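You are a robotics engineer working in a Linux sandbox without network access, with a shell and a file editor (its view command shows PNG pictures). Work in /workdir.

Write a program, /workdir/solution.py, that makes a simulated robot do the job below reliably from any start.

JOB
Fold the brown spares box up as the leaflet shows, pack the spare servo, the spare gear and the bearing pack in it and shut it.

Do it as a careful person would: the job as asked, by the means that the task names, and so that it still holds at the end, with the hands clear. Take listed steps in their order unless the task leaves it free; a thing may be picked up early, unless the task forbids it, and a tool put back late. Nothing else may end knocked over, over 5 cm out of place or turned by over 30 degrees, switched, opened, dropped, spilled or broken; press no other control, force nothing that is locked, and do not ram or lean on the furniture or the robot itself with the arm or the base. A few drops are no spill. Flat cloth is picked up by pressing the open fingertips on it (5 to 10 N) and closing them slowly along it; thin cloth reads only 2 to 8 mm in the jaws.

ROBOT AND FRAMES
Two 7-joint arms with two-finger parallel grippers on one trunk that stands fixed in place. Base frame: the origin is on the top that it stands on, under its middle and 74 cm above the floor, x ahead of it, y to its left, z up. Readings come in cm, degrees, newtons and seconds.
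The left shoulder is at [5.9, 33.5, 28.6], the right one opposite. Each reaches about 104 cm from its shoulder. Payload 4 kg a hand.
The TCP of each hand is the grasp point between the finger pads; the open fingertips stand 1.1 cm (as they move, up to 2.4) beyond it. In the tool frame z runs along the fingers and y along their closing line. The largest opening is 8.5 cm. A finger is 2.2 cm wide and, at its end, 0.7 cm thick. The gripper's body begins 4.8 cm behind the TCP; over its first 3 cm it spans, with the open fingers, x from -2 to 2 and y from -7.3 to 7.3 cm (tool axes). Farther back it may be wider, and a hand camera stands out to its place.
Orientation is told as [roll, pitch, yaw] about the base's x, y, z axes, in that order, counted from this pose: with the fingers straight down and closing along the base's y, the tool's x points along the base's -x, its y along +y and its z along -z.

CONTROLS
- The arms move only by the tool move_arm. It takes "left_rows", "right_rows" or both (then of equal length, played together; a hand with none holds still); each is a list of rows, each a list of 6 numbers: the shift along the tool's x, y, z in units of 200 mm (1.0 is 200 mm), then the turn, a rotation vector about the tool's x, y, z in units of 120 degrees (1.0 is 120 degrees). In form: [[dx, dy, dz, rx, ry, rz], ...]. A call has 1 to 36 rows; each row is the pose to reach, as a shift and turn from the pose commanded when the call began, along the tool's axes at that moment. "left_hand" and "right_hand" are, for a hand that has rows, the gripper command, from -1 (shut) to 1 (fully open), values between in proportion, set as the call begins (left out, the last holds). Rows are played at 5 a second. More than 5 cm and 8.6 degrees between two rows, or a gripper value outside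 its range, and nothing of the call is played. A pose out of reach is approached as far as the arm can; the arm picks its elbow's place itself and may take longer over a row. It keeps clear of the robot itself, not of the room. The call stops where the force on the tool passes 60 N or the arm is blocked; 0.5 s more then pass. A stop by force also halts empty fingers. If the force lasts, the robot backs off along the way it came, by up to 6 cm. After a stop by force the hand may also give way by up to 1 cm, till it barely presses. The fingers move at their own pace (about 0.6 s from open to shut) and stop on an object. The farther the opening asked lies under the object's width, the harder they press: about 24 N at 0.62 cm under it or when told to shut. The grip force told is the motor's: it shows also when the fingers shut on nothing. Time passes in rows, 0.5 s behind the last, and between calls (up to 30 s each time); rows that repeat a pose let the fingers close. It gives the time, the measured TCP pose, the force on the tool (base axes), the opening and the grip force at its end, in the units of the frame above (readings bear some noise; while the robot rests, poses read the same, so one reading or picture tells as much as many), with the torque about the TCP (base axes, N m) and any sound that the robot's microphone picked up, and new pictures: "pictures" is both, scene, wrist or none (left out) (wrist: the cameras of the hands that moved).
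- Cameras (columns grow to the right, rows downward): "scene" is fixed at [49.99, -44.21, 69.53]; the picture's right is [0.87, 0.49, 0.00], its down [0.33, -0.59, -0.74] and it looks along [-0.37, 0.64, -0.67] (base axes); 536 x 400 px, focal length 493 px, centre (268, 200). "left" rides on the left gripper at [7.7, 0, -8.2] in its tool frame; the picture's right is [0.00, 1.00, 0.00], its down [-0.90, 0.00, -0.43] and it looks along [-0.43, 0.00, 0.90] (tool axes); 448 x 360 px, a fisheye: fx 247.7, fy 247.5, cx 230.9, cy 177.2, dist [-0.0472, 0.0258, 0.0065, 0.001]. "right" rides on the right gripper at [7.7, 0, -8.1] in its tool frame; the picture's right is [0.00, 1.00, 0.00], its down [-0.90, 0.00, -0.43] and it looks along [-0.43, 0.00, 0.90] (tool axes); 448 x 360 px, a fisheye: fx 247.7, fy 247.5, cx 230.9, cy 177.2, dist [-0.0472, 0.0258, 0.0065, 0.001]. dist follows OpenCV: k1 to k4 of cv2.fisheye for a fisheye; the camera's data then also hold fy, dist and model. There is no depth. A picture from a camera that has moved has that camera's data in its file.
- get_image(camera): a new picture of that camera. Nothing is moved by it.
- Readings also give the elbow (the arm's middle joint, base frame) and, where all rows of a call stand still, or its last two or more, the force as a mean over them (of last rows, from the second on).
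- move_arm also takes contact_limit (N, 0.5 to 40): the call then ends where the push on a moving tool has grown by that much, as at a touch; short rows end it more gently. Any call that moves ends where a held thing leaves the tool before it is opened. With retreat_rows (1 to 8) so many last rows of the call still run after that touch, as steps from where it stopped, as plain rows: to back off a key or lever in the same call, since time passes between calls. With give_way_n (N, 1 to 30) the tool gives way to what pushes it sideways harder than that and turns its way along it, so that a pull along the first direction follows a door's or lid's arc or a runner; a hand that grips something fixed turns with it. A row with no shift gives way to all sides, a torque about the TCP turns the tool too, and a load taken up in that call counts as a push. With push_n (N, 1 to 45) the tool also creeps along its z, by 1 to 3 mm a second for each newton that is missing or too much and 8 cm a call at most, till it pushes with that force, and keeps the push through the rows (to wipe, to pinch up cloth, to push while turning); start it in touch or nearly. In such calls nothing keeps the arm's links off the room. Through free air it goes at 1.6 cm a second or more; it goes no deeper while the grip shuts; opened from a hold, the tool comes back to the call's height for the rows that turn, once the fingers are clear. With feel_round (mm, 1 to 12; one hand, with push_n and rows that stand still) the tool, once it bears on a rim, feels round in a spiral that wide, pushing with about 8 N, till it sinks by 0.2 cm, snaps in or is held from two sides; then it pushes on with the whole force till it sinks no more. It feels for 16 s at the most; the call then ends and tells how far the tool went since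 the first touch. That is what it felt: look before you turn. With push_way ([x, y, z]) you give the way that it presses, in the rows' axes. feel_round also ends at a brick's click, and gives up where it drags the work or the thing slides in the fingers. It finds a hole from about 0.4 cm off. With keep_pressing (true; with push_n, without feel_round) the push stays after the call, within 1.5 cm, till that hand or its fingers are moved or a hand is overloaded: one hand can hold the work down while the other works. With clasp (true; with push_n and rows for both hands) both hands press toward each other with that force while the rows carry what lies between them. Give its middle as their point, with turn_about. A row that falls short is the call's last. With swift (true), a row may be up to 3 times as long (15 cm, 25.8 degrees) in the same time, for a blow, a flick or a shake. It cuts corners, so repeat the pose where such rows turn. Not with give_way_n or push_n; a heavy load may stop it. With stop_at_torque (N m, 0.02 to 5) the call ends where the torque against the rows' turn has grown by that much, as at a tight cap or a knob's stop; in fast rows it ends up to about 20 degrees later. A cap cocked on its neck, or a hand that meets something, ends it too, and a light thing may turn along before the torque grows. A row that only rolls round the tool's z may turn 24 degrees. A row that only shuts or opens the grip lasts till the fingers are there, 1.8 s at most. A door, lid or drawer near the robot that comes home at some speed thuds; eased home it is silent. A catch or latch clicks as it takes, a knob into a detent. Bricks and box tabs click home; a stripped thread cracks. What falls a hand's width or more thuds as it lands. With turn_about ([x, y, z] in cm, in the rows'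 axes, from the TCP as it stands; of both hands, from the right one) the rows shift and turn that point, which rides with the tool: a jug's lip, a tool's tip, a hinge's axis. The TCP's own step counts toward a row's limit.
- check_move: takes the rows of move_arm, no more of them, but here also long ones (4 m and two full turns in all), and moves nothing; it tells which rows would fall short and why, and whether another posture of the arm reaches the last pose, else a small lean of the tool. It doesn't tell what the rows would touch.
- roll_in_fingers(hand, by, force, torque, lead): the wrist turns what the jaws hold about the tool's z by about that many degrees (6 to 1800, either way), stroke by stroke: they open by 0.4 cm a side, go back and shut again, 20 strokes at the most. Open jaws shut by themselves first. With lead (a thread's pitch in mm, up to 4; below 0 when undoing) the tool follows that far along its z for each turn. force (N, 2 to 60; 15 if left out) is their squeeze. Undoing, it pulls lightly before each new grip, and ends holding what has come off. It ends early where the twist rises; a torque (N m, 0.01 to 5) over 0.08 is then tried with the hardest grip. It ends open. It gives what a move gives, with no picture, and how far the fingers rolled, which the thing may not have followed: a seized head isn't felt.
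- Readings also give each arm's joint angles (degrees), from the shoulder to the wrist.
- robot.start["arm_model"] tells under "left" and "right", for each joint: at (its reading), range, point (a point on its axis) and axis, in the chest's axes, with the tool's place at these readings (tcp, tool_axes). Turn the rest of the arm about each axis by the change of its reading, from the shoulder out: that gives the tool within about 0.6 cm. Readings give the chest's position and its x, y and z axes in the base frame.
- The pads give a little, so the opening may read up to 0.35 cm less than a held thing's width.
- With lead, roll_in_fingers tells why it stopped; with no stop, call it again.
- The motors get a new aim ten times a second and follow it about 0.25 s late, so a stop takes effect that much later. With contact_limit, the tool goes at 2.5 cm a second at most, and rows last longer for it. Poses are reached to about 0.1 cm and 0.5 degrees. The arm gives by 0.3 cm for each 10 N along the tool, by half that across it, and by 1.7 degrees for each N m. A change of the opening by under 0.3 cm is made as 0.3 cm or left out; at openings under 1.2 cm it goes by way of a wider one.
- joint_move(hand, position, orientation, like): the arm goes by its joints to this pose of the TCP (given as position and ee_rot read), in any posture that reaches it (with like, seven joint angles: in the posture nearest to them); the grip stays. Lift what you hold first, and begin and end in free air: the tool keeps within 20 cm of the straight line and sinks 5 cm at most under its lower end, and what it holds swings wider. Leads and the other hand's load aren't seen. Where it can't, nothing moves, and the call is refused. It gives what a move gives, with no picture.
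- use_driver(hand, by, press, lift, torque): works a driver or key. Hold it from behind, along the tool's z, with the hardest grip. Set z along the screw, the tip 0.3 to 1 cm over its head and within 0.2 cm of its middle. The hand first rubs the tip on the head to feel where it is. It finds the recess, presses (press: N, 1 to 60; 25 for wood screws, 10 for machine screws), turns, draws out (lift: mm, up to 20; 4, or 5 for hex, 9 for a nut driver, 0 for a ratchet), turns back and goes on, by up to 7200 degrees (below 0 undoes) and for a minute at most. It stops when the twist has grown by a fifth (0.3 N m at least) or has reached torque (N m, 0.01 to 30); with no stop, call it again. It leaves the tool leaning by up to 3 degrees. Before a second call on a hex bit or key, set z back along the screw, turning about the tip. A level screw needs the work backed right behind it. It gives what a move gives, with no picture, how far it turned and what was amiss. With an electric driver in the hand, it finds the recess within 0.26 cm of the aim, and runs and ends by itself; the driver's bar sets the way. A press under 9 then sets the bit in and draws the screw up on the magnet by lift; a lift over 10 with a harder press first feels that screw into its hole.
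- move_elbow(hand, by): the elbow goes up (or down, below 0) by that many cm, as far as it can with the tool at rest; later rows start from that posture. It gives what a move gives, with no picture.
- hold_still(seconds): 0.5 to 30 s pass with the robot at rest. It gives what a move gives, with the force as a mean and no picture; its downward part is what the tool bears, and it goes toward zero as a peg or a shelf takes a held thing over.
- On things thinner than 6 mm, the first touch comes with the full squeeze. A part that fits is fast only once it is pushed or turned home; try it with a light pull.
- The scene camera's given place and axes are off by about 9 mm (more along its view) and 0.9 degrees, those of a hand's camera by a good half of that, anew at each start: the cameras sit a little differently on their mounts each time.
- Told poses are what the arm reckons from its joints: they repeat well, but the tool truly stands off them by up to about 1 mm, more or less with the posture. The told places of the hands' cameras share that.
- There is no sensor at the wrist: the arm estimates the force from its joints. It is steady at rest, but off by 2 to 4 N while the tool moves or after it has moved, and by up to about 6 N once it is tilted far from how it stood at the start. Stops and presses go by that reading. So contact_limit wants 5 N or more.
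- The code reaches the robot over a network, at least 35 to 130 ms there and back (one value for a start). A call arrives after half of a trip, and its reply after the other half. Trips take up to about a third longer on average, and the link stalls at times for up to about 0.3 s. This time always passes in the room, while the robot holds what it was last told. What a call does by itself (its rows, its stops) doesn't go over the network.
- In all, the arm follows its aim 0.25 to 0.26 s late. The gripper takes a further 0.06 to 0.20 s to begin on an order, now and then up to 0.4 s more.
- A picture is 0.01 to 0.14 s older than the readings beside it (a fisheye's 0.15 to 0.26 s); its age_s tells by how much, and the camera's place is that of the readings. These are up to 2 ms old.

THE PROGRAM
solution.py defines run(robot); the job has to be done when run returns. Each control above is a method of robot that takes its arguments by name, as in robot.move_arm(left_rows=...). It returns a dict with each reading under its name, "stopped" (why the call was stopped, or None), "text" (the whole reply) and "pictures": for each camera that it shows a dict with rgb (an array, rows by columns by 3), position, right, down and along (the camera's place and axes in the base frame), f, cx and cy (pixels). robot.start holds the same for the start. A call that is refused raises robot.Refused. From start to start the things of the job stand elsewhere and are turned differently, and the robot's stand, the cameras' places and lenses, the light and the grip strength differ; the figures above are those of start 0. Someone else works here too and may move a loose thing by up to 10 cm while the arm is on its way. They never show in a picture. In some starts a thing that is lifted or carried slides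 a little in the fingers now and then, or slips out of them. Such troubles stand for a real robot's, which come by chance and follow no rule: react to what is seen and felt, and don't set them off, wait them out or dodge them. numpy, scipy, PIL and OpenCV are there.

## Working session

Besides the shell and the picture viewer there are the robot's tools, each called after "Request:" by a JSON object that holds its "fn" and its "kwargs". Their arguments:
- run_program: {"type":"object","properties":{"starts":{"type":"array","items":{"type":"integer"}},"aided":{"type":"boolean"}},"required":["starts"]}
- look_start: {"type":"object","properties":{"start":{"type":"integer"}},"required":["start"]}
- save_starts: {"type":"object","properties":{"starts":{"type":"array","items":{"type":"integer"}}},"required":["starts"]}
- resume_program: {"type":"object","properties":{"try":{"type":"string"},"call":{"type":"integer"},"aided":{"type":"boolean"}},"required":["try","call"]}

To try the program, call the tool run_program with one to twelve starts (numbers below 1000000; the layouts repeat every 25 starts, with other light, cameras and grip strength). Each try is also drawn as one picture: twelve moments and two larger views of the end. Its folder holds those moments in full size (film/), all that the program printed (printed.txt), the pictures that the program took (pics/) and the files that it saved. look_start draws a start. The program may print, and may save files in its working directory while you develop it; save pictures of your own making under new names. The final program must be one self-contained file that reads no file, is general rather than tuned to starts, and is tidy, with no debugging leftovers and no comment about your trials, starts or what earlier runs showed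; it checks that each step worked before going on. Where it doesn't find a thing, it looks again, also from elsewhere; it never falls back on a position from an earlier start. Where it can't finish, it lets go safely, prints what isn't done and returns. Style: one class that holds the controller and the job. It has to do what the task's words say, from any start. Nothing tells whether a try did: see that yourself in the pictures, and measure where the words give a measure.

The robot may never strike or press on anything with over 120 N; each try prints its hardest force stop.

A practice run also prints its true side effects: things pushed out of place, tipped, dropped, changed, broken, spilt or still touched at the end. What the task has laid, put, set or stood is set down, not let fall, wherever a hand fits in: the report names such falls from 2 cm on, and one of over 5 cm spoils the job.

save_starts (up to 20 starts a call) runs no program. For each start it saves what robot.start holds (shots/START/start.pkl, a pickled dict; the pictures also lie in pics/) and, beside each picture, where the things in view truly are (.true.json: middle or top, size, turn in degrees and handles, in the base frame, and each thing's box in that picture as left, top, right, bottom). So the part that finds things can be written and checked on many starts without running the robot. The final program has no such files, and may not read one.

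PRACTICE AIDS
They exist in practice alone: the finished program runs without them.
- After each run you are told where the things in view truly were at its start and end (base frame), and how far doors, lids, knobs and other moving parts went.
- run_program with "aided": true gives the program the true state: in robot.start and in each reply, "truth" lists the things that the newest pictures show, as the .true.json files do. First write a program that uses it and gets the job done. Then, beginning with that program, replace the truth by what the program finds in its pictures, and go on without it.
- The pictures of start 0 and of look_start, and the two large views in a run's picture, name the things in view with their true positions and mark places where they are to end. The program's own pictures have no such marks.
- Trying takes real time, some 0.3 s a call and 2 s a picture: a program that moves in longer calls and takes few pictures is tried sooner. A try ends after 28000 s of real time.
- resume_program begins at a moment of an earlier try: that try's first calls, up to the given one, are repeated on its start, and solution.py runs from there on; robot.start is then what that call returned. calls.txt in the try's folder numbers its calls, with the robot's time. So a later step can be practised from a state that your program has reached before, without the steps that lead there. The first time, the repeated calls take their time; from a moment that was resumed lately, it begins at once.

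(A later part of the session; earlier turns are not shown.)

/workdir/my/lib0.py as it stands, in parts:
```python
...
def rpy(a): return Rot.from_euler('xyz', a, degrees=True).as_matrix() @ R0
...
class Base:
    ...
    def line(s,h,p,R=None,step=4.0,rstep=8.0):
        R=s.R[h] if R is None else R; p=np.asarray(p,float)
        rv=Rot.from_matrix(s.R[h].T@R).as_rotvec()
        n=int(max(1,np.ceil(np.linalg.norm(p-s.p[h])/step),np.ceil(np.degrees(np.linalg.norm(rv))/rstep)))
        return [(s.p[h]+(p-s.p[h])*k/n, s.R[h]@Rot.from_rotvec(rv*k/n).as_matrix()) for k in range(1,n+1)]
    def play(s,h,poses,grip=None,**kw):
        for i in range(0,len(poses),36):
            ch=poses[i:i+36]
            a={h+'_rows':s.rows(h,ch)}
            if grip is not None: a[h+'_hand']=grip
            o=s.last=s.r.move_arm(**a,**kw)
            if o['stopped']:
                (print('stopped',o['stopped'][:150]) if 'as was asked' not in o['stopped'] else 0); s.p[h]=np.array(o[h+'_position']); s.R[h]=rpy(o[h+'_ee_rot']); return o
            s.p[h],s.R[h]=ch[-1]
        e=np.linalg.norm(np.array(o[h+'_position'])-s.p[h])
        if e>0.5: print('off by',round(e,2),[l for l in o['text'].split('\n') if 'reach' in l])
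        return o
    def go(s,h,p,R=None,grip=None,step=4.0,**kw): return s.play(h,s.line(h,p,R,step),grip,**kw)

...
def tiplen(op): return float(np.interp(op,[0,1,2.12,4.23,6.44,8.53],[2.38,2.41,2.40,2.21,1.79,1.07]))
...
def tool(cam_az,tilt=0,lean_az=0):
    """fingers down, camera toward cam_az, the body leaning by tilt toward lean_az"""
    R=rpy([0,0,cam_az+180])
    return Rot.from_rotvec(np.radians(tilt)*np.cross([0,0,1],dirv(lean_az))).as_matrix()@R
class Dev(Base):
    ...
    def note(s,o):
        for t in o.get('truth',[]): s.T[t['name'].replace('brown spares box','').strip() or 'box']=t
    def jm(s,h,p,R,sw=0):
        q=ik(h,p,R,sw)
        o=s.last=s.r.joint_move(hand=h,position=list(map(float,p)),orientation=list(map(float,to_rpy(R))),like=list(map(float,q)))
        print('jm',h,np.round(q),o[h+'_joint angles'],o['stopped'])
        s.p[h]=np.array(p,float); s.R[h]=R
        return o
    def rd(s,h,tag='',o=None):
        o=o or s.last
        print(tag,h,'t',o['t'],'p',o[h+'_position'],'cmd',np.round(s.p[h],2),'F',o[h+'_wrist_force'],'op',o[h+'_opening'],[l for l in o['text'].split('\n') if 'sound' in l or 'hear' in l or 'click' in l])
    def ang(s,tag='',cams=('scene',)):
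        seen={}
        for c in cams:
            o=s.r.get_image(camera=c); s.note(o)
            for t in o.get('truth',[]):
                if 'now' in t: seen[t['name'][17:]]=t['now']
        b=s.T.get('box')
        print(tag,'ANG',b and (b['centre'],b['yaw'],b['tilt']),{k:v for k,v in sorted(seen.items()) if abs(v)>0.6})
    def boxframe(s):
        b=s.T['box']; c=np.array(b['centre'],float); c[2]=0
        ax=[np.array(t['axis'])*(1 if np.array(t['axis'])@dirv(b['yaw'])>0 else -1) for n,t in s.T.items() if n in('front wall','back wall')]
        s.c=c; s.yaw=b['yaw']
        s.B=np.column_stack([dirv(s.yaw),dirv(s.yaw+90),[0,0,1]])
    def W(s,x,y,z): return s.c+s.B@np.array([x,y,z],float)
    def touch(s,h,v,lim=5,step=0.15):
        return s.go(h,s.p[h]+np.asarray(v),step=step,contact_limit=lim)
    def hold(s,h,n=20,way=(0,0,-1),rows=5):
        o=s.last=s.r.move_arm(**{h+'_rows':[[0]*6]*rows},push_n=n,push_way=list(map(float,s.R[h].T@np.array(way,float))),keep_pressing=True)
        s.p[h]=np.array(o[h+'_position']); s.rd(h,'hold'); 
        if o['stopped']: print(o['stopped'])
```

Request:
{"fn": "resume_program", "kwargs": {"try": "runs/007_start22", "call": 12, "aided": true}}

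```text
start 22: the program ran to its end; ended at 106 s after 37 calls; force stops 0; side effects: spares box is still touched; picture: runs/010_start22/film.png
truly, at the start (base frame, cm): brown spares box middle [25.5, -21.3, 0.2], turned 12.0 degrees; spare servo middle [25.2, -60.3, 1.0], turned 97.0 degrees; brown spares box inside top [25.4, -21.1, 0.3], turned 12.0 degrees; spare gear middle [26.5, -52.2, 1.0], turned 30.0 degrees; bearing pack middle [26.1, 18.0, 1.1], turned -119.0 degrees; brown spares box inner wall middle [28.7, -36.5, 0.2], turned to 0.0 degrees (shut 90.0, open 0.0); brown spares box right front ear middle [39.4, -28.8, 0.2], turned to -0.0 degrees (shut 90.0, open 0.0); brown spares box wall top middle [28.1, -33.8, 0.2], turned to -0.0 degrees (shut 90.0, open 0.0); brown spares box front wall middle [27.5, -31.1, 0.2], turned to -0.0 degrees (shut 90.0, open 0.0); brown spares box right back ear middle [35.2, -9.0, 0.2], turned to 0.0 degrees (shut 90.0, open 0.0); brown spares box right lid wing middle [32.1, 0.5, 0.2], turned to 0.0 degrees (shut 90.0, open 0.0); brown spares box right side middle [37.3, -18.8, 0.2], turned to 0.0 degrees (shut 90.0, open 0.0); brown spares box left front ear middle [15.8, -33.8, 0.2], turned to -0.0 degrees (shut 90.0, open 0.0); brown spares box back wall middle [23.4, -11.4, 0.2], turned to -0.0 degrees (shut 90.0, open 0.0); brown spares box lid middle [21.4, -2.1, 0.2], turned to 0.0 degrees (shut 90.0, open 0.0)
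truly, at the end (base frame, cm): brown spares box middle [25.4, -13.6, 0.1], turned 7.0 degrees; spare servo middle [25.2, -60.3, 1.0], turned 97.0 degrees; brown spares box inside top [25.4, -13.5, 0.3], turned 7.0 degrees; spare gear middle [26.5, -52.2, 1.0], turned 30.0 degrees; bearing pack middle [25.9, 21.1, 1.1], turned -105.0 degrees; brown spares box right side middle [36.4, -12.2, 2.1], turned to 52.8 degrees (shut 90.0, open 0.0); brown spares box back wall middle [24.1, -3.7, 0.2], turned to 0.1 degrees (shut 90.0, open 0.0); brown spares box left side middle [13.4, -15.2, 0.2], turned to 0.3 degrees (shut 90.0, open 0.0); brown spares box front wall middle [26.7, -23.6, 0.2], turned to 0.1 degrees (shut 90.0, open 0.0); brown spares box left back ear middle [12.2, -5.2, 0.2], turned to 0.4 degrees (shut 90.0, open 0.0); brown spares box right front ear middle [37.7, -22.4, 2.1], turned to -0.0 degrees (shut 90.0, open 0.0); brown spares box right back ear middle [35.1, -2.3, 2.1], turned to 0.2 degrees (shut 90.0, open 0.0); brown spares box wall top middle [27.0, -26.4, 0.2], turned to -0.0 degrees (shut 90.0, open 0.0); brown spares box left front ear middle [14.7, -25.3, 0.2], turned to 0.2 degrees (shut 90.0, open 0.0); brown spares box inner wall middle [27.4, -29.0, 0.2], turned to -0.0 degrees (shut 90.0, open 0.0); brown spares box lid middle [22.9, 5.8, 0.2], turned to -0.1 degrees (shut 90.0, open 0.0)
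truly, parts that move: brown spares box inner wall turns from 90 (shut) to 0 (open) degrees: 0 at the start, 0 to 0 on the way, -0 at the end; brown spares box right front ear turns from 90 (shut) to 0 (open) degrees: -0 at the start, -0 to -0 on the way, -0 at the end; brown spares box wall top turns from 90 (shut) to 0 (open) degrees: -0 at the start, -0 to -0 on the way, -0 at the end; brown spares box front wall turns from 90 (shut) to 0 (open) degrees: -0 at the start, -0 to 0.1 on the way, 0.1 at the end; brown spares box right back ear turns from 90 (shut) to 0 (open) degrees: 0 at the start, 0 to 0.2 on the way, 0.2 at the end; brown spares box right lid wing turns from 90 (shut) to 0 (open) degrees: 0 at the start, 0 to 0.2 on the way, 0.2 at the end; brown spares box right side turns from 90 (shut) to 0 (open) degrees: 0 at the start, 0 to 107.8 on the way, 52.8 at the end; brown spares box left front ear turns from 90 (shut) to 0 (open) degrees: -0 at the start, -0 to 0.2 on the way, 0.2 at the end
 ANG ([25.4, -13.3, 0.2], 7.0, 0) {}
jm left [ 76.  21.   0. 105.  18.  38. -89.] [76.5, 21.3, 0.5, 105.1, 17.5, 38.1, -88.2] None
touch left t 39.0 p [22.62, -11.91, 2.86] cmd [ 22.62 -11.91   2.86] F [-1.1, -0.1, 2.8] op 0.0 []
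hold left t 41.5 p [22.66, -11.93, 2.74] cmd [ 22.66 -11.93   2.74] F [-3.8, 10.1, 35.6] op 0.0 []
touch right t 44.9 p [41.47, -11.31, 2.35] cmd [ 41.47 -11.31   2.35] F [1.2, -1.5, -0.1] op 0.0 []
edge right t 48.0 p [40.77, -11.38, 2.42] cmd [ 40.77 -11.38   2.42] F [1.1, 0.3, -1.2] op 0.0 []
off by 0.51 []
pre right t 48.7 p [40.77, -11.38, 2.51] cmd [ 40.27 -11.44   2.42] F [7.6, 0.9, -1.2] op 0.0 []
off by 0.52 []
6 right t 49.7 p [40.73, -11.43, 2.84] cmd [ 40.21 -11.45   2.87] F [9.6, -0.1, -2.0] op 0.0 []
6 ANG ([25.4, -13.4, 0.1], 7.0, 0) {'right side': 6.0}
off by 0.55 []
12 right t 50.7 p [40.65, -11.43, 3.25] cmd [ 40.1  -11.46   3.3 ] F [10.7, -0.8, -4.0] op 0.0 []
12 ANG ([25.4, -13.5, 0.1], 7.0, 0) {'right side': 10.6}
off by 0.59 []
18 right t 51.7 p [40.54, -11.45, 3.7] cmd [ 39.95 -11.48   3.71] F [11.1, 0.8, -3.6] op 0.0 []
18 ANG ([25.4, -13.5, 0.1], 7.0, 0) {'right side': 16.2}
off by 0.66 []
24 right t 52.7 p [40.42, -11.47, 4.1] cmd [ 39.76 -11.5    4.1 ] F [11.5, -1.8, -3.7] op 0.0 []
24 ANG ([25.4, -13.5, 0.1], 7.0, 0) {'right side': 21.3}
off by 0.71 []
33 right t 53.9 p [40.09, -11.54, 4.75] cmd [ 39.39 -11.55   4.63] F [11.0, -1.6, -2.2] op 0.0 []
33 ANG ([25.4, -13.5, 0.1], 7.0, 0) {'right side': 29.8}
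off by 0.88 []
45 right t 55.3 p [39.58, -11.59, 5.52] cmd [ 38.76 -11.63   5.2 ] F [13.7, -2.5, 2.5] op 0.0 []
45 ANG ([25.4, -13.5, 0.1], 7.0, 0) {'right side': 41.0}
60 right t 56.9 p [38.19, -11.65, 5.82] cmd [ 37.87 -11.74   5.67] F [7.9, -0.5, 2.9] op 0.0 []
60 ANG ([25.4, -13.5, 0.1], 7.0, 0) {'right side': 63.2}
75 right t 58.5 p [37.28, -11.8, 5.98] cmd [ 36.92 -11.85   5.87] F [6.0, -0.3, 0.5] op 0.0 []
75 ANG ([25.3, -13.5, 0.1], 7.0, 0) {'right side': 75.6}
90 right t 60.1 p [36.22, -11.93, 5.91] cmd [ 36.01 -11.96   5.82] F [5.0, -1.0, 0.9] op 0.0 []
90 ANG ([25.3, -13.5, 0.1], 7.0, 0) {'right side': 88.5}
111 right t 62.1 p [35.07, -12.05, 5.72] cmd [ 34.8  -12.11   5.59] F [4.6, -1.8, 2.1] op 0.0 []
111 ANG ([25.3, -13.5, 0.1], 7.0, 0) {'right side': 107.8}
released ANG ([25.4, -13.5, 0.1], 7.0, 0) {'right side': 52.8}
10 s ANG ([25.4, -13.6, 0.1], 7.0, 0) {'right side': 52.8}
40 s ANG ([25.4, -13.6, 0.1], 7.0, 0) {'right side': 52.8}
```

```bash
cd /workdir; cat $(ls -d runs/* | tail -1)/printed.txt | head -12 | cut -c1-200
```

```text
 ANG ([25.4, -13.3, 0.2], 7.0, 0) {}
jm left [ 76.  21.   0. 105.  18.  38. -89.] [76.5, 21.3, 0.5, 105.1, 17.5, 38.1, -88.2] None
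touch left t 39.0 p [22.62, -11.91, 2.86] cmd [ 22.62 -11.91   2.86] F [-1.1, -0.1, 2.8] op 0.0 []
hold left t 41.5 p [22.66, -11.93, 2.74] cmd [ 22.66 -11.93   2.74] F [-3.8, 10.1, 35.6] op 0.0 []
touch right t 44.9 p [41.47, -11.31, 2.35] cmd [ 41.47 -11.31   2.35] F [1.2, -1.5, -0.1] op 0.0 []
edge right t 48.0 p [40.77, -11.38, 2.42] cmd [ 40.77 -11.38   2.42] F [1.1, 0.3, -1.2] op 0.0 []
off by 0.51 []
pre right t 48.7 p [40.77, -11.38, 2.51] cmd [ 40.27 -11.44   2.42] F [7.6, 0.9, -1.2] op 0.0 []
off by 0.52 []
6 right t 49.7 p [40.73, -11.43, 2.84] cmd [ 40.21 -11.45   2.87] F [9.6, -0.1, -2.0] op 0.0 []
6 ANG ([25.4, -13.4, 0.1], 7.0, 0) {'right side': 6.0}
off by 0.55 []
```

```bash
cd /workdir; tail -3 runs/010_start22/calls.txt; cat > my/e6.py <<'E'
def run(robot):
    b=Dev(robot)
    b.ang(cams=('scene',)); b.boxframe()
    Rr=b.R['right']
    def P(th,r): return b.W(9.65+1.1+0.15+r*np.cos(np.radians(th)),0,0.15+2.38+r*np.sin(np.radians(th))+(0.15 if th>90 else 0))
    b.go('right',P(30,6.5))
    for top in (108,125,140,155,170):
        b.go('right',P(45,5.5))
        b.play('right',[(P(t,3.8),Rr) for t in np.linspace(50,top,14)])
        b.rd('right',top); b.ang(top)
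        b.play('right',[(P(t,3.8),Rr) for t in np.linspace(top,90,6)])
        b.go('right',P(45,6.5))
        b.ang('released')
E
cat my/lib0.py my/e6.py > solution.py
```

```text
47 75.0 s get_image
48 105.5 s hold_still
49 105.6 s get_image
```

Request:
{"fn": "resume_program", "kwargs": {"try": "runs/010_start22", "call": 45, "aided": true}}

```text
start 22: the program ran to its end; ended at 100 s after 32 calls; force stops 0; side effects: spares box is still touched; picture: runs/011_start22/film.png
truly, at the start (base frame, cm): brown spares box middle [25.5, -21.3, 0.2], turned 12.0 degrees; spare servo middle [25.2, -60.3, 1.0], turned 97.0 degrees; brown spares box inside top [25.4, -21.1, 0.3], turned 12.0 degrees; spare gear middle [26.5, -52.2, 1.0], turned 30.0 degrees; bearing pack middle [26.1, 18.0, 1.1], turned -119.0 degrees; brown spares box inner wall middle [28.7, -36.5, 0.2], turned to 0.0 degrees (shut 90.0, open 0.0); brown spares box right front ear middle [39.4, -28.8, 0.2], turned to -0.0 degrees (shut 90.0, open 0.0); brown spares box wall top middle [28.1, -33.8, 0.2], turned to -0.0 degrees (shut 90.0, open 0.0); brown spares box front wall middle [27.5, -31.1, 0.2], turned to -0.0 degrees (shut 90.0, open 0.0); brown spares box right back ear middle [35.2, -9.0, 0.2], turned to 0.0 degrees (shut 90.0, open 0.0); brown spares box right lid wing middle [32.1, 0.5, 0.2], turned to 0.0 degrees (shut 90.0, open 0.0); brown spares box right side middle [37.3, -18.8, 0.2], turned to 0.0 degrees (shut 90.0, open 0.0); brown spares box left front ear middle [15.8, -33.8, 0.2], turned to -0.0 degrees (shut 90.0, open 0.0); brown spares box back wall middle [23.4, -11.4, 0.2], turned to -0.0 degrees (shut 90.0, open 0.0); brown spares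 box lid middle [21.4, -2.1, 0.2], turned to 0.0 degrees (shut 90.0, open 0.0)
truly, at the end (base frame, cm): brown spares box middle [25.4, -13.6, 0.1], turned 7.0 degrees; spare servo middle [25.2, -60.3, 1.0], turned 97.0 degrees; brown spares box inside top [25.3, -13.5, 0.3], turned 7.0 degrees; spare gear middle [26.5, -52.2, 1.0], turned 30.0 degrees; bearing pack middle [25.9, 21.1, 1.1], turned -105.0 degrees; brown spares box right side middle [35.3, -12.4, 2.5], turned to 81.0 degrees (shut 90.0, open 0.0); brown spares box back wall middle [24.1, -3.6, 0.2], turned to 0.2 degrees (shut 90.0, open 0.0); brown spares box left side middle [13.4, -15.2, 0.2], turned to 0.3 degrees (shut 90.0, open 0.0); brown spares box right back ear middle [35.0, -2.5, 2.4], turned to -20.7 degrees (shut 90.0, open 0.0); brown spares box right front ear middle [37.6, -22.2, 2.4], turned to -20.7 degrees (shut 90.0, open 0.0); brown spares box front wall middle [26.7, -23.6, 0.2], turned to 0.1 degrees (shut 90.0, open 0.0); brown spares box left back ear middle [12.1, -5.2, 0.2], turned to 0.4 degrees (shut 90.0, open 0.0); brown spares box wall top middle [27.0, -26.3, 0.2], turned to -0.0 degrees (shut 90.0, open 0.0); brown spares box left front ear middle [14.7, -25.3, 0.2], turned to 0.2 degrees (shut 90.0, open 0.0); brown spares box inner wall middle [27.3, -29.0, 0.2], turned to -0.0 degrees (shut 90.0, open 0.0); brown spares box lid middle [22.9, 5.8, 0.2], turned to -0.1 degrees (shut 90.0, open 0.0)
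truly, parts that move: brown spares box inner wall turns from 90 (shut) to 0 (open) degrees: 0 at the start, 0 to 0 on the way, -0 at the end; brown spares box right front ear turns from 90 (shut) to 0 (open) degrees: -0 at the start, -30.1 to -0 on the way, -20.7 at the end; brown spares box wall top turns from 90 (shut) to 0 (open) degrees: -0 at the start, -0 to -0 on the way, -0 at the end; brown spares box front wall turns from 90 (shut) to 0 (open) degrees: -0 at the start, -0 to 0.1 on the way, 0.1 at the end; brown spares box right back ear turns from 90 (shut) to 0 (open) degrees: 0 at the start, -30 to 0.2 on the way, -20.7 at the end; brown spares box right lid wing turns from 90 (shut) to 0 (open) degrees: 0 at the start, 0 to 0.2 on the way, 0.2 at the end; brown spares box right side turns from 90 (shut) to 0 (open) degrees: 0 at the start, 0 to 148.5 on the way, 81 at the end; brown spares box left front ear turns from 90 (shut) to 0 (open) degrees: -0 at the start, -0 to 0.2 on the way, 0.2 at the end
 ANG ([25.4, -13.5, 0.1], 7.0, 0) {'right side': 52.8}
108 right t 69.3 p [35.16, -12.32, 6.32] cmd [ 35.05 -12.31   6.29] F [4.5, -1.7, -1.4] op 0.0 []
108 ANG ([25.4, -13.6, 0.1], 7.0, 0) {'right side': 104.2}
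released ANG ([25.4, -13.6, 0.1], 7.0, 0) {'right side': 55.0}
125 right t 76.2 p [34.2, -12.41, 5.94] cmd [ 34.06 -12.44   5.79] F [4.9, -1.2, 1.2] op 0.0 []
125 ANG ([25.4, -13.6, 0.1], 7.0, 0) {'right side': 120.5}
released ANG ([25.4, -13.6, 0.1], 7.0, 0) {'right side': 61.4}
140 right t 83.1 p [33.4, -12.5, 5.3] cmd [ 33.33 -12.53   5.12] F [5.1, 0.1, 3.7] op 0.0 []
140 ANG ([25.4, -13.6, 0.1], 7.0, 0) {'right back ear': -1.1, 'right front ear': -1.1, 'right side': 135.1}
released ANG ([25.4, -13.6, 0.1], 7.0, 0) {'right back ear': -1.3, 'right front ear': -1.3, 'right side': 68.9}
off by 0.68 []
155 right t 90.3 p [33.13, -12.54, 4.88] cmd [ 32.8  -12.59   4.29] F [6.7, -1.7, 14.3] op 0.0 []
155 ANG ([25.4, -13.6, 0.1], 7.0, 0) {'right back ear': -13.6, 'right front ear': -13.7, 'right side': 142.1}
released ANG ([25.4, -13.6, 0.1], 7.0, 0) {'right back ear': -4.9, 'right front ear': -4.9, 'right side': 75.3}
off by 1.26 []
170 right t 97.2 p [32.96, -12.56, 4.51] cmd [ 32.5  -12.63   3.34] F [4.5, -3.1, 30.1] op 0.0 []
170 ANG ([25.4, -13.6, 0.1], 7.0, 0) {'right back ear': -30.0, 'right front ear': -30.1, 'right side': 148.5}
released ANG ([25.4, -13.6, 0.1], 7.0, 0) {'right back ear': -20.7, 'right front ear': -20.7, 'right side': 81.0}
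```

```bash
cd /workdir; cat > my/e6.py <<'E'
def run(robot):
    b=Dev(robot)
    b.ang(cams=('scene',)); b.boxframe()
    Rr=b.R['right']
    def P(th,r): return b.W(9.65+1.1+0.15+r*np.cos(np.radians(th)),0,0.15+2.38+r*np.sin(np.radians(th))+(0.15 if th>90 else 0))
    b.go('right',P(30,6.5))
    def fold(top,wait=0,cyc=0):
        b.go('right',P(45,5.5))
        b.play('right',[(P(t,3.8),Rr) for t in np.linspace(50,top,8)])
        for i in range(cyc):
            b.play('right',[(P(t,3.8),Rr) for t in list(np.linspace(top,50,5))+list(np.linspace(50,top,5))+[top]])
        for w in range(wait): robot.hold_still(seconds=30)
        b.ang((top,wait,cyc))
        b.play('right',[(P(t,3.8),Rr) for t in np.linspace(top,90,4)])
        b.go('right',P(45,6.5))
        b.ang('released')
    fold(135); fold(135); fold(135,1); fold(135); fold(135,0,6); fold(135,2);  fold(135,0,6)
E
cat my/lib0.py my/e6.py > solution.py
```

```text
(no output)
```

Request:
{"fn": "resume_program", "kwargs": {"try": "runs/010_start22", "call": 45, "aided": true}}

```text
start 22: the program ran to its end; ended at 227 s after 59 calls; force stops 0; side effects: spares box is still touched; picture: runs/012_start22/film.png
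truly, at the start (base frame, cm): brown spares box middle [25.5, -21.3, 0.2], turned 12.0 degrees; spare servo middle [25.2, -60.3, 1.0], turned 97.0 degrees; brown spares box inside top [25.4, -21.1, 0.3], turned 12.0 degrees; spare gear middle [26.5, -52.2, 1.0], turned 30.0 degrees; bearing pack middle [26.1, 18.0, 1.1], turned -119.0 degrees; brown spares box inner wall middle [28.7, -36.5, 0.2], turned to 0.0 degrees (shut 90.0, open 0.0); brown spares box right front ear middle [39.4, -28.8, 0.2], turned to -0.0 degrees (shut 90.0, open 0.0); brown spares box wall top middle [28.1, -33.8, 0.2], turned to -0.0 degrees (shut 90.0, open 0.0); brown spares box front wall middle [27.5, -31.1, 0.2], turned to -0.0 degrees (shut 90.0, open 0.0); brown spares box right back ear middle [35.2, -9.0, 0.2], turned to 0.0 degrees (shut 90.0, open 0.0); brown spares box right lid wing middle [32.1, 0.5, 0.2], turned to 0.0 degrees (shut 90.0, open 0.0); brown spares box right side middle [37.3, -18.8, 0.2], turned to 0.0 degrees (shut 90.0, open 0.0); brown spares box left front ear middle [15.8, -33.8, 0.2], turned to -0.0 degrees (shut 90.0, open 0.0); brown spares box back wall middle [23.4, -11.4, 0.2], turned to -0.0 degrees (shut 90.0, open 0.0); brown spares box lid middle [21.4, -2.1, 0.2], turned to 0.0 degrees (shut 90.0, open 0.0)
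truly, at the end (base frame, cm): brown spares box middle [25.4, -13.8, 0.1], turned 7.0 degrees; spare servo middle [25.2, -60.3, 1.0], turned 97.0 degrees; brown spares box inside top [25.4, -13.6, 0.3], turned 7.0 degrees; spare gear middle [26.5, -52.2, 1.0], turned 30.0 degrees; bearing pack middle [25.9, 21.1, 1.1], turned -105.0 degrees; brown spares box right side middle [35.4, -12.5, 2.5], turned to 78.7 degrees (shut 90.0, open 0.0); brown spares box back wall middle [24.1, -3.8, 0.2], turned to 0.2 degrees (shut 90.0, open 0.0); brown spares box left side middle [13.4, -15.4, 0.2], turned to 0.4 degrees (shut 90.0, open 0.0); brown spares box right back ear middle [34.1, -2.6, 2.5], turned to -0.1 degrees (shut 90.0, open 0.0); brown spares box front wall middle [26.7, -23.8, 0.2], turned to 0.1 degrees (shut 90.0, open 0.0); brown spares box right front ear middle [36.8, -22.7, 2.5], turned to -0.0 degrees (shut 90.0, open 0.0); brown spares box left back ear middle [12.2, -5.4, 0.2], turned to 0.4 degrees (shut 90.0, open 0.0); brown spares box wall top middle [27.0, -26.5, 0.2], turned to -0.0 degrees (shut 90.0, open 0.0); brown spares box left front ear middle [14.8, -25.5, 0.2], turned to 0.1 degrees (shut 90.0, open 0.0); brown spares box inner wall middle [27.4, -29.2, 0.2], turned to -0.0 degrees (shut 90.0, open 0.0); brown spares box lid middle [22.9, 5.7, 0.2], turned to -0.2 degrees (shut 90.0, open 0.0)
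truly, parts that move: brown spares box inner wall turns from 90 (shut) to 0 (open) degrees: 0 at the start, 0 to 0 on the way, -0 at the end; brown spares box right front ear turns from 90 (shut) to 0 (open) degrees: -0 at the start, -0 to -0 on the way, -0 at the end; brown spares box wall top turns from 90 (shut) to 0 (open) degrees: -0 at the start, -0 to -0 on the way, -0 at the end; brown spares box front wall turns from 90 (shut) to 0 (open) degrees: -0 at the start, -0 to 0.1 on the way, 0.1 at the end; brown spares box right back ear turns from 90 (shut) to 0 (open) degrees: 0 at the start, -0.1 to 0.2 on the way, -0.1 at the end; brown spares box right lid wing turns from 90 (shut) to 0 (open) degrees: 0 at the start, 0 to 0 on the way, 0 at the end; brown spares box right side turns from 90 (shut) to 0 (open) degrees: 0 at the start, 0 to 132.7 on the way, 78.7 at the end; brown spares box left front ear turns from 90 (shut) to 0 (open) degrees: -0 at the start, -0 to 0.2 on the way, 0.1 at the end
 ANG ([25.4, -13.5, 0.1], 7.0, 0) {'right side': 52.8}
(135, 0, 0) ANG ([25.4, -13.5, 0.1], 7.0, 0) {'right side': 130.4}
released ANG ([25.4, -13.6, 0.1], 7.0, 0) {'right side': 65.8}
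(135, 0, 0) ANG ([25.4, -13.6, 0.1], 7.0, 0) {'right side': 131.5}
released ANG ([25.4, -13.6, 0.1], 7.0, 0) {'right side': 69.2}
(135, 1, 0) ANG ([25.4, -13.7, 0.1], 7.0, 0) {'right side': 131.8}
released ANG ([25.4, -13.7, 0.1], 7.0, 0) {'right side': 78.3}
(135, 0, 0) ANG ([25.4, -13.7, 0.1], 7.0, 0) {'right side': 131.3}
released ANG ([25.4, -13.7, 0.1], 7.0, 0) {'right side': 78.3}
(135, 0, 6) ANG ([25.4, -13.7, 0.1], 7.0, 0) {'right side': 132.2}
released ANG ([25.4, -13.7, 0.1], 7.0, 0) {'right side': 78.5}
(135, 2, 0) ANG ([25.4, -13.8, 0.1], 7.0, 0) {'right side': 131.9}
released ANG ([25.4, -13.8, 0.1], 7.0, 0) {'right side': 78.6}
(135, 0, 6) ANG ([25.4, -13.8, 0.1], 7.0, 0) {'right side': 132.0}
released ANG ([25.4, -13.8, 0.1], 7.0, 0) {'right side': 78.7}
```

```bash
cd /workdir; cat > my/e7.py <<'E'
def run(robot):
    b=Dev(robot)
    b.ang(cams=('scene',)); b.boxframe()
    sg=-1
    for g,tilt,n,step in ((-1,0,6,1),(-1,0,15,1),(-1,0,35,1),(-1,0,15,0.25),(-1,25,15,1),(0,0,15,1),(1,0,15,1),(1,0,35,1),(0.6,0,25,1)):
        b.ang(); b.boxframe(); c0=b.c.copy()
        R=tool(b.yaw,tilt,b.yaw-90)
        L=tiplen(4.25*(g+1))
        b.go('right',b.W(0,4,3)-R[:,2]*L,R,grip=g)
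        b.go('right',b.W(0,4,1)-R[:,2]*L,R)
        b.touch('right',[0,0,-1.5])
        way=list(map(float,R.T@np.array([0,0,-1.])))
        b.play('right',[(b.p['right'],R)]*5,push_n=n,push_way=way); b.p['right']=np.array(b.last['right_position']); p0=b.p['right'].copy()
        b.go('right',p0+b.B@[0,4*sg,0],step=step,push_n=n,push_way=way); b.rd('right',(g,tilt,n,step))
        b.p['right']=np.array(b.last['right_position']); d=b.p['right']-p0
        b.go('right',b.p['right']+[0,0,3])
        b.p['right']=np.array(b.last['right_position'])
        b.note(robot.get_image(camera='scene')); b.boxframe(); print('   ratio',np.round((b.c-c0)@d/(d@d),2),np.round(d,2))
        sg=-sg
E
cat my/lib0.py my/e7.py > solution.py
```

```text
(no output)
```

Request:
{"fn": "resume_program", "kwargs": {"try": "runs/007_start22", "call": 11, "aided": true}}

```text
start 22: the program ran to its end; ended at 91 s after 73 calls; force stops 1, the hardest at 60 N; side effects: none; picture: runs/013_start22/film.png
truly, at the start (base frame, cm): brown spares box middle [25.5, -21.3, 0.2], turned 12.0 degrees; spare servo middle [25.2, -60.3, 1.0], turned 97.0 degrees; brown spares box inside top [25.4, -21.1, 0.3], turned 12.0 degrees; spare gear middle [26.5, -52.2, 1.0], turned 30.0 degrees; bearing pack middle [26.1, 18.0, 1.1], turned -119.0 degrees; brown spares box inner wall middle [28.7, -36.5, 0.2], turned to 0.0 degrees (shut 90.0, open 0.0); brown spares box right front ear middle [39.4, -28.8, 0.2], turned to -0.0 degrees (shut 90.0, open 0.0); brown spares box wall top middle [28.1, -33.8, 0.2], turned to -0.0 degrees (shut 90.0, open 0.0); brown spares box front wall middle [27.5, -31.1, 0.2], turned to -0.0 degrees (shut 90.0, open 0.0); brown spares box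 right back ear middle [35.2, -9.0, 0.2], turned to 0.0 degrees (shut 90.0, open 0.0); brown spares box right lid wing middle [32.1, 0.5, 0.2], turned to 0.0 degrees (shut 90.0, open 0.0); brown spares box right side middle [37.3, -18.8, 0.2], turned to 0.0 degrees (shut 90.0, open 0.0); brown spares box left front ear middle [15.8, -33.8, 0.2], turned to -0.0 degrees (shut 90.0, open 0.0); brown spares box back wall middle [23.4, -11.4, 0.2], turned to -0.0 degrees (shut 90.0, open 0.0); brown spares box lid middle [21.4, -2.1, 0.2], turned to 0.0 degrees (shut 90.0, open 0.0)
truly, at the end (base frame, cm): brown spares box middle [26.0, -12.0, 0.2], turned 6.0 degrees; spare servo middle [25.2, -60.3, 1.0], turned 97.0 degrees; brown spares box inside top [26.0, -11.9, 0.3], turned 6.0 degrees; spare gear middle [26.5, -52.2, 1.0], turned 30.0 degrees; bearing pack middle [25.1, 24.7, 1.1], turned -84.0 degrees; brown spares box back wall middle [24.9, -2.0, 0.2], turned to 0.1 degrees (shut 90.0, open 0.0); brown spares box left side middle [14.0, -13.4, 0.2], turned to 0.8 degrees (shut 90.0, open 0.0); brown spares box right side middle [38.0, -10.7, 0.2], turned to 0.6 degrees (shut 90.0, open 0.0); brown spares box front wall middle [27.1, -22.1, 0.2], turned to 0.1 degrees (shut 90.0, open 0.0); brown spares box left back ear middle [12.9, -3.4, 0.2], turned to 1.0 degrees (shut 90.0, open 0.0); brown spares box right back ear middle [36.9, -0.8, 0.2], turned to 0.6 degrees (shut 90.0, open 0.0); brown spares box wall top middle [27.4, -24.8, 0.2], turned to -0.0 degrees (shut 90.0, open 0.0); brown spares box lid middle [23.9, 7.5, 0.2], turned to -0.1 degrees (shut 90.0, open 0.0); brown spares box left front ear middle [15.1, -23.5, 0.2], turned to 0.3 degrees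 (shut 90.0, open 0.0); brown spares box right front ear middle [39.1, -20.9, 0.2], turned to 0.3 degrees (shut 90.0, open 0.0); brown spares box inner wall middle [27.7, -27.5, 0.2], turned to -0.0 degrees (shut 90.0, open 0.0)
truly, parts that move: brown spares box inner wall turns from 90 (shut) to 0 (open) degrees: 0 at the start, 0 to 0 on the way, -0 at the end; brown spares box right front ear turns from 90 (shut) to 0 (open) degrees: -0 at the start, -0 to 0.3 on the way, 0.3 at the end; brown spares box wall top turns from 90 (shut) to 0 (open) degrees: -0 at the start, -0 to -0 on the way, -0 at the end; brown spares box front wall turns from 90 (shut) to 0 (open) degrees: -0 at the start, -0 to 0.6 on the way, 0.1 at the end; brown spares box right back ear turns from 90 (shut) to 0 (open) degrees: 0 at the start, 0 to 0.6 on the way, 0.6 at the end; brown spares box right lid wing turns from 90 (shut) to 0 (open) degrees: 0 at the start, 0 to 0.2 on the way, 0.2 at the end; brown spares box right side turns from 90 (shut) to 0 (open) degrees: 0 at the start, 0 to 0.6 on the way, 0.6 at the end; brown spares box left front ear turns from 90 (shut) to 0 (open) degrees: -0 at the start, -0 to 0.4 on the way, 0.3 at the end
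7.0, 0) {}
(-1, 0, 6, 1) right t 26.1 p [25.39, -13.14, 2.65] cmd [ 25.38 -13.25   2.64] F [-1.8, 2.7, 6.1] op 0.0 []
   ratio 0.6 [ 0.5  -3.86  0.01]
 ANG ([25.8, -15.6, 0.2], 7.0, 0) {}
(-1, 0, 15, 1) right t 33.7 p [24.87, -7.82, 2.63] cmd [24.86 -7.65  2.65] F [0.8, -6.5, 13.2] op 0.0 []
off by 0.52 []
   ratio 0.76 [-0.48  3.8  -0.02]
 ANG ([25.4, -12.7, 0.2], 7.0, 0) {}
stopped stopped in row 4 (right hand): the force on the tool passed its limit at 60 N (the readings are from after the stop); the commanded pose is now the me
(-1, 0, 35, 1) right t 40.7 p [25.38, -9.65, 2.68] cmd [25.38 -9.65  2.68] F [1.0, -1.2, 1.6] op 0.0 []
   ratio 0.9 [ 0.47 -0.87  0.07]
 ANG ([25.8, -13.5, 0.2], 7.0, 0) {}
(-1, 0, 15, 0.25) right t 50.4 p [24.91, -5.79, 2.63] cmd [24.84 -5.54  2.63] F [2.1, -7.5, 15.4] op 0.0 []
off by 0.6 []
   ratio 0.83 [-0.42  3.72  0.  ]
 ANG ([25.4, -10.4, 0.2], 7.0, 0) {}
off by 3.18 ['right hand out of reach, approached as far as the arm can: row 2 (row 2: joint 4 at its end (1 is at the shoulder); short by 0.9 cm and 0.0 degrees)']
(-1, 25, 15, 1) right t 57.6 p [25.19, -8.29, 2.51] cmd [ 25.51 -11.45   2.48] F [-0.2, 4.1, 12.0] op 0.0 []
off by 0.61 []
   ratio 0.97 [ 0.17 -0.81  0.03]
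 ANG ([25.5, -11.2, 0.2], 6.0, 0) {}
stopped stopped in row 4 (right hand): the held thing left the tool; the commanded pose is now the measured one
(0, 0, 15, 1) right t 66.7 p [24.81, -3.95, 2.52] cmd [24.81 -3.95  2.52] F [0.2, -2.5, 1.7] op 4.09 []
   ratio 0.67 [-0.3   3.3   0.06]
 ANG ([25.2, -9.0, 0.2], 6.0, 0) {}
off by 0.51 []
(1, 0, 15, 1) right t 74.8 p [25.4, -8.51, 1.24] cmd [25.25 -9.    1.3 ] F [-1.5, 4.1, 13.1] op 8.67 []
stopped stopped in row 1 (right hand): the held thing left the tool; the commanded pose is now the measured one
   ratio 0.72 [ 0.57 -3.49 -0.06]
 ANG ([25.7, -11.5, 0.2], 6.0, 0) {'left back ear': 0.9, 'left side': 0.7}
off by 0.52 []
(1, 0, 35, 1) right t 82.2 p [24.98, -4.01, 1.19] cmd [24.86 -3.51  1.27] F [1.1, -11.9, 31.2] op 8.67 []
stopped stopped in row 1 (right hand): the held thing left the tool; the commanded pose is now the measured one
   ratio 0.58 [-0.3   3.48 -0.08]
 ANG ([25.5, -9.5, 0.2], 6.0, 0) {'left back ear': 0.9, 'left side': 0.8}
off by 0.69 []
(0.6, 0, 25, 1) right t 90.4 p [25.74, -8.76, 1.79] cmd [25.53 -9.42  1.85] F [-0.8, 8.4, 21.5] op 6.99 []
stopped stopped in row 1 (right hand): the held thing left the tool; the commanded pose is now the measured one
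   ratio 0.75 [ 0.63 -3.32 -0.06]
```

```bash
cd /workdir; cat $(ls -d runs/* | tail -1)/printed.txt | grep -v ANG | cut -c1-200
```

```text
(-1, 0, 6, 1) right t 26.1 p [25.39, -13.14, 2.65] cmd [ 25.38 -13.25   2.64] F [-1.8, 2.7, 6.1] op 0.0 []
   ratio 0.6 [ 0.5  -3.86  0.01]
(-1, 0, 15, 1) right t 33.7 p [24.87, -7.82, 2.63] cmd [24.86 -7.65  2.65] F [0.8, -6.5, 13.2] op 0.0 []
off by 0.52 []
   ratio 0.76 [-0.48  3.8  -0.02]
stopped stopped in row 4 (right hand): the force on the tool passed its limit at 60 N (the readings are from after the stop); the commanded pose is now the me
(-1, 0, 35, 1) right t 40.7 p [25.38, -9.65, 2.68] cmd [25.38 -9.65  2.68] F [1.0, -1.2, 1.6] op 0.0 []
   ratio 0.9 [ 0.47 -0.87  0.07]
(-1, 0, 15, 0.25) right t 50.4 p [24.91, -5.79, 2.63] cmd [24.84 -5.54  2.63] F [2.1, -7.5, 15.4] op 0.0 []
off by 0.6 []
   ratio 0.83 [-0.42  3.72  0.  ]
off by 3.18 ['right hand out of reach, approached as far as the arm can: row 2 (row 2: joint 4 at its end (1 is at the shoulder); short by 0.9 cm and 0.0 degrees)']
(-1, 25, 15, 1) right t 57.6 p [25.19, -8.29, 2.51] cmd [ 25.51 -11.45   2.48] F [-0.2, 4.1, 12.0] op 0.0 []
off by 0.61 []
   ratio 0.97 [ 0.17 -0.81  0.03]
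stopped stopped in row 4 (right hand): the held thing left the tool; the commanded pose is now the measured one
(0, 0, 15, 1) right t 66.7 p [24.81, -3.95, 2.52] cmd [24.81 -3.95  2.52] F [0.2, -2.5, 1.7] op 4.09 []
   ratio 0.67 [-0.3   3.3   0.06]
off by 0.51 []
(1, 0, 15, 1) right t 74.8 p [25.4, -8.51, 1.24] cmd [25.25 -9.    1.3 ] F [-1.5, 4.1, 13.1] op 8.67 []
stopped stopped in row 1 (right hand): the held thing left the tool; the commanded pose is now the measured one
   ratio 0.72 [ 0.57 -3.49 -0.06]
off by 0.52 []
(1, 0, 35, 1) right t 82.2 p [24.98, -4.01, 1.19] cmd [24.86 -3.51  1.27] F [1.1, -11.9, 31.2] op 8.67 []
stopped stopped in row 1 (right hand): the held thing left the tool; the commanded pose is now the measured one
   ratio 0.58 [-0.3   3.48 -0.08]
off by 0.69 []
(0.6, 0, 25, 1) right t 90.4 p [25.74, -8.76, 1.79] cmd [25.53 -9.42  1.85] F [-0.8, 8.4, 21.5] op 6.99 []
stopped stopped in row 1 (right hand): the held thing left the tool; the commanded pose is now the measured one
   ratio 0.75 [ 0.63 -3.32 -0.06]
```

```bash
cd /workdir; python3 - <<'E'
s=open('my/lib0.py').read()
s=s.replace("""            if o['stopped']:
""","""            if o['stopped'] and 'left the tool' in o['stopped']:
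                s.p[h]=np.array(o[h+'_position']); s.R[h]=rpy(o[h+'_ee_rot'])
                k=int(np.argmin([np.linalg.norm(p-s.p[h]) for p,_ in ch]))
                return s.play(h,s.line(h,*ch[k])+poses[i+k+1:],grip,**kw)
            if o['stopped']:
""")
s+='''
    def sync(s,h):
        s.p[h]=np.array(s.last[h+'_position']); s.R[h]=rpy(s.last[h+'_ee_rot'])
    def tipgo(s,h,tip,R=None,grip=None,L=2.38,**kw):
        R=s.R[h] if R is None else R
        return s.go(h,np.asarray(tip)-R[:,2]*L,R,grip,**kw)
    def anchor(s,h,x,y,R,n=35):
        s.tipgo(h,s.W(x,y,9),R,grip=-1); s.tipgo(h,s.W(x,y,1.2),R)
        s.touch(h,[0,0,-1.5]); s.hold(h,n,rows=8)
    def release(s,h,up=9):
        s.go(h,s.p[h]+[0,0,2],step=0.7); s.sync(h); s.go(h,s.p[h]+[0,0,up-2])
    def crease(s,h,H,u,L,R,top,wait,rr=None,show=()):
        w=abs(R[:,0]@u)*1.1+abs(R[:,1]@u)*0.6; Z=np.array([0,0,1.])
        s.tipgo(h,H+u*(L+0.7+w)+Z*8,R,grip=-1); s.tipgo(h,H+u*(L+0.7+w)+Z*0.4,R)
        s.touch(h,[0,0,-1.2]); z0=s.p[h][2]
        s.touch(h,-u*1.4,step=0.1); s.rd(h,'edge')
        p0=s.p[h].copy(); p0[2]=z0
        rr=rr or L-1.0
        def P(th):
            r=np.interp(th,[0,30,75],[L-0.5,L-0.7,rr]); t=np.radians(th)
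            off=np.interp(th,[0,45,90],[0,0,0.15])
            return p0+u*(r*np.cos(t)-L+off*np.sin(t))+Z*(r*np.sin(t)-off*np.cos(t)+np.interp(th,[45,90],[0,0.15]))
        s.go(h,P(0)); last=0
        for t1 in list(show)+[top]:
            s.play(h,[(P(t),R) for t in np.linspace(last,t1,int(np.ceil((t1-last)/4))+1)[1:]]); last=t1
            s.rd(h,t1); s.ang(t1,cams=('scene',h))
        if wait: s.r.hold_still(seconds=wait)
        s.play(h,[(P(t),R) for t in np.linspace(top,45,8)]); s.go(h,s.p[h]+u*1.5); s.go(h,s.p[h]+Z*6)
        s.ang('released',cams=('scene',h))
    def ear(s,h,sx,sy,R,top=140,wait=10,z=2.0,r=4.0):
        Hh=np.array([sx*9.95,sy*7.33,z]); out=np.array([0,sy,0.]); inn=np.array([-sx,0,0.])
        def P(th):
            t=np.radians(th); d=out*np.cos(t)+inn*np.sin(t); n=s.B@(out*np.sin(t)-inn*np.cos(t))
            w=abs(R[:,0]@n)*1.1+abs(R[:,1]@n)*0.6
            return s.W(*(Hh+d*r))+n*(w+0.15)-R[:,2]*2.38
        s.go(h,P(-25)+[0,0,6],R,grip=-1); s.go(h,P(-25))
        s.play(h,[(P(t),R) for t in np.linspace(-20,top,20)]); s.rd(h,top); s.ang(top,cams=('scene',h))
        s.r.hold_still(seconds=wait)
        s.play(h,[(P(t),R) for t in np.linspace(top,45,10)]); s.go(h,s.p[h]+[0,0,6])
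        s.ang('released',cams=('scene',h))
'''
open('my/lib0.py','w').write(s)
E
cat > my/e8.py <<'E'
def run(robot):
    b=Dev(robot)
    b.ang(cams=('scene',)); b.boxframe()
    R=tool(b.yaw,20,b.yaw+90)
    b.tipgo('right',b.W(0,4,3),R,grip=-1); b.tipgo('right',b.W(0,4,1)); b.touch('right',[0,0,-1.5])
    way=list(map(float,R.T@np.array([0,0,-1.])))
    b.play('right',[(b.p['right'],R)]*5,push_n=12,push_way=way); b.sync('right')
    b.go('right',b.p['right']+[0,10,0],step=0.7,push_n=12,push_way=way); b.rd('right'); b.sync('right')
    b.release('right')
    b.ang(cams=('scene',)); b.boxframe()
    b.go('right',b.W(15.9,-3,15),tool(b.yaw))
    b.jm('left',b.W(-2,2,20),tool(0,20,b.yaw+120))
    b.anchor('left',-3,1,b.R['left'])
    ex,ey=b.B[:,0],b.B[:,1]
    b.crease('right',b.W(9.65,-1,0.15),ex,4.8,tool(b.yaw),140,15)
    b.release('left'); b.ang(); b.boxframe()
    b.go('right',b.W(8,-12,15))
    b.anchor('left',3,2,tool(20,25,b.yaw+60))
    b.go('right',b.W(-12,-8,15))
    b.crease('right',b.W(-9.65,-1,0.15),-ex,4.8,tool(b.yaw-20+20),140,15)
    b.release('left'); b.ang(); b.boxframe()
E
cat my/lib0.py my/e8.py > solution.py
cat > my/last.sh <<'E'
cd /workdir; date; cat $(ls -d runs/* | tail -1)/printed.txt | cut -c1-${1:-220}
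E
```

```text
(no output)
```

Request:
{"fn": "resume_program", "kwargs": {"try": "runs/007_start22", "call": 11, "aided": true}}

```text
start 22: the program ran to its end; ended at 136 s after 55 calls; force stops 0; side effects: none; picture: runs/014_start22/film.png
truly, at the start (base frame, cm): brown spares box middle [25.5, -21.3, 0.2], turned 12.0 degrees; spare servo middle [25.2, -60.3, 1.0], turned 97.0 degrees; brown spares box inside top [25.4, -21.1, 0.3], turned 12.0 degrees; spare gear middle [26.5, -52.2, 1.0], turned 30.0 degrees; bearing pack middle [26.1, 18.0, 1.1], turned -119.0 degrees; brown spares box inner wall middle [28.7, -36.5, 0.2], turned to 0.0 degrees (shut 90.0, open 0.0); brown spares box right front ear middle [39.4, -28.8, 0.2], turned to -0.0 degrees (shut 90.0, open 0.0); brown spares box wall top middle [28.1, -33.8, 0.2], turned to -0.0 degrees (shut 90.0, open 0.0); brown spares box front wall middle [27.5, -31.1, 0.2], turned to -0.0 degrees (shut 90.0, open 0.0); brown spares box right back ear middle [35.2, -9.0, 0.2], turned to 0.0 degrees (shut 90.0, open 0.0); brown spares box right lid wing middle [32.1, 0.5, 0.2], turned to 0.0 degrees (shut 90.0, open 0.0); brown spares box right side middle [37.3, -18.8, 0.2], turned to 0.0 degrees (shut 90.0, open 0.0); brown spares box left front ear middle [15.8, -33.8, 0.2], turned to -0.0 degrees (shut 90.0, open 0.0); brown spares box back wall middle [23.4, -11.4, 0.2], turned to -0.0 degrees (shut 90.0, open 0.0); brown spares box lid middle [21.4, -2.1, 0.2], turned to 0.0 degrees (shut 90.0, open 0.0)
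truly, at the end (base frame, cm): brown spares box middle [25.7, -5.9, 0.2], turned 7.0 degrees; spare servo middle [25.2, -60.3, 1.0], turned 97.0 degrees; brown spares box inside top [25.6, -5.8, 0.3], turned 7.0 degrees; spare gear middle [26.5, -52.2, 1.0], turned 30.0 degrees; bearing pack middle [25.2, 27.9, 1.1], turned -83.0 degrees; brown spares box left side middle [15.6, -7.2, 2.5], turned to 78.7 degrees (shut 90.0, open 0.0); brown spares box right side middle [35.6, -4.7, 2.5], turned to 80.2 degrees (shut 90.0, open 0.0); brown spares box right back ear middle [34.4, 5.3, 2.5], turned to -1.3 degrees (shut 90.0, open 0.0); brown spares box back wall middle [24.4, 4.1, 0.2], turned to 0.0 degrees (shut 90.0, open 0.0); brown spares box left front ear middle [16.9, -17.4, 2.5], turned to 0.0 degrees (shut 90.0, open 0.0); brown spares box left back ear middle [14.4, 2.7, 2.5], turned to -0.1 degrees (shut 90.0, open 0.0); brown spares box right front ear middle [37.0, -14.8, 2.5], turned to -1.3 degrees (shut 90.0, open 0.0); brown spares box front wall middle [26.9, -15.9, 0.2], turned to 0.0 degrees (shut 90.0, open 0.0); brown spares box wall top middle [27.2, -18.7, 0.2], turned to -0.0 degrees (shut 90.0, open 0.0); brown spares box lid middle [23.2, 13.5, 0.2], turned to -0.0 degrees (shut 90.0, open 0.0); brown spares box inner wall middle [27.6, -21.3, 0.2], turned to -0.0 degrees (shut 90.0, open 0.0)
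truly, parts that move: brown spares box inner wall turns from 90 (shut) to 0 (open) degrees: 0 at the start, 0 to 0 on the way, -0 at the end; brown spares box right front ear turns from 90 (shut) to 0 (open) degrees: -0 at the start, -1.7 to 0.3 on the way, -1.3 at the end; brown spares box wall top turns from 90 (shut) to 0 (open) degrees: -0 at the start, -0 to -0 on the way, -0 at the end; brown spares box front wall turns from 90 (shut) to 0 (open) degrees: -0 at the start, -0 to 0.1 on the way, 0 at the end; brown spares box right back ear turns from 90 (shut) to 0 (open) degrees: 0 at the start, -1.7 to 0.4 on the way, -1.3 at the end; brown spares box right lid wing turns from 90 (shut) to 0 (open) degrees: 0 at the start, 0 to 0.2 on the way, 0.2 at the end; brown spares box right side turns from 90 (shut) to 0 (open) degrees: 0 at the start, 0 to 135.1 on the way, 80.2 at the end; brown spares box left front ear turns from 90 (shut) to 0 (open) degrees: -0 at the start, -0 to 0.3 on the way, 0 at the end
 ANG ([25.4, -13.3, 0.2], 7.0, 0) {}
 right t 28.3 p [24.9, 1.3, 2.55] cmd [24.78  1.53  2.54] F [1.1, -6.0, 10.9] op 0.0 []
off by 0.52 []
 ANG ([25.4, -5.8, 0.2], 7.0, 0) {}
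jm left [ 69.  10.   0. 122.  11.  29. -78.] [68.8, 9.9, -0.5, 121.9, 11.7, 29.6, -78.7] None
hold left t 51.8 p [21.82, -4.53, 2.71] cmd [21.82 -4.53  2.71] F [-3.4, 9.0, 36.1] op 0.0 []
edge right t 58.6 p [40.96, -4.87, 2.37] cmd [40.96 -4.87  2.37] F [2.2, -0.3, -2.3] op 0.0 []
140 right t 67.0 p [33.61, -5.74, 5.26] cmd [33.4  -5.8   5.06] F [3.7, -2.0, 4.2] op 0.0 []
140 ANG ([25.4, -5.9, 0.1], 7.0, 0) {'right back ear': -0.7, 'right front ear': -0.7, 'right side': 134.8}
released ANG ([25.4, -5.9, 0.1], 7.0, 0) {'right back ear': -1.4, 'right front ear': -1.3, 'right side': 80.3}
off by 1.46 []
 ANG ([25.4, -5.9, 0.2], 7.0, 0) {'right back ear': -1.3, 'right front ear': -1.3, 'right side': 80.3}
hold left t 96.9 p [28.53, -2.72, 2.72] cmd [28.53 -2.72  2.72] F [-4.8, 5.6, 34.1] op 0.0 []
edge right t 105.4 p [10.17, -8.87, 2.39] cmd [10.17 -8.87  2.39] F [-0.8, 0.1, -1.2] op 0.0 []
140 right t 113.7 p [17.64, -7.97, 5.21] cmd [17.73 -7.94  5.09] F [-2.2, -2.0, 3.4] op 0.0 []
140 ANG ([25.9, -6.1, 0.1], 7.0, 0) {'left side': 132.2, 'right back ear': -1.3, 'right front ear': -1.3, 'right side': 80.3}
released ANG ([25.9, -6.1, 0.1], 7.0, 0) {'left side': 78.8, 'right back ear': -1.3, 'right front ear': -1.3, 'right side': 80.2}
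off by 1.47 []
 ANG ([25.7, -5.9, 0.2], 7.0, 0) {'left side': 78.7, 'right back ear': -1.3, 'right front ear': -1.3, 'right side': 80.2}
```

```bash
cd /workdir; tail -1 runs/014_start22/calls.txt; cat > my/e9.py <<'E'
def run(robot):
    b=Dev(robot)
    b.ang(cams=('scene',)); b.boxframe()
    b.go('right',b.W(-8,-14,15))
    b.anchor('left',0,2,tool(20,25,b.yaw+90),25)
    b.ear('right',-1,-1,tool(b.yaw))
    b.go('right',b.W(8,-14,15))
    b.ear('right',1,-1,tool(b.yaw))
    b.release('left'); b.ang(); b.boxframe()
    b.go('left',b.W(8,16,15),tool(b.yaw))
    b.anchor('right',0,-1,tool(0,15,b.yaw-60),25)
    b.ear('left',1,1,tool(b.yaw))
    b.ear('left',-1,1,tool(b.yaw))
    b.release('right'); b.ang(cams=('scene','left','right')); b.boxframe()
E
cat my/lib0.py my/e9.py > solution.py
```

```text
66 135.7 s get_image
```

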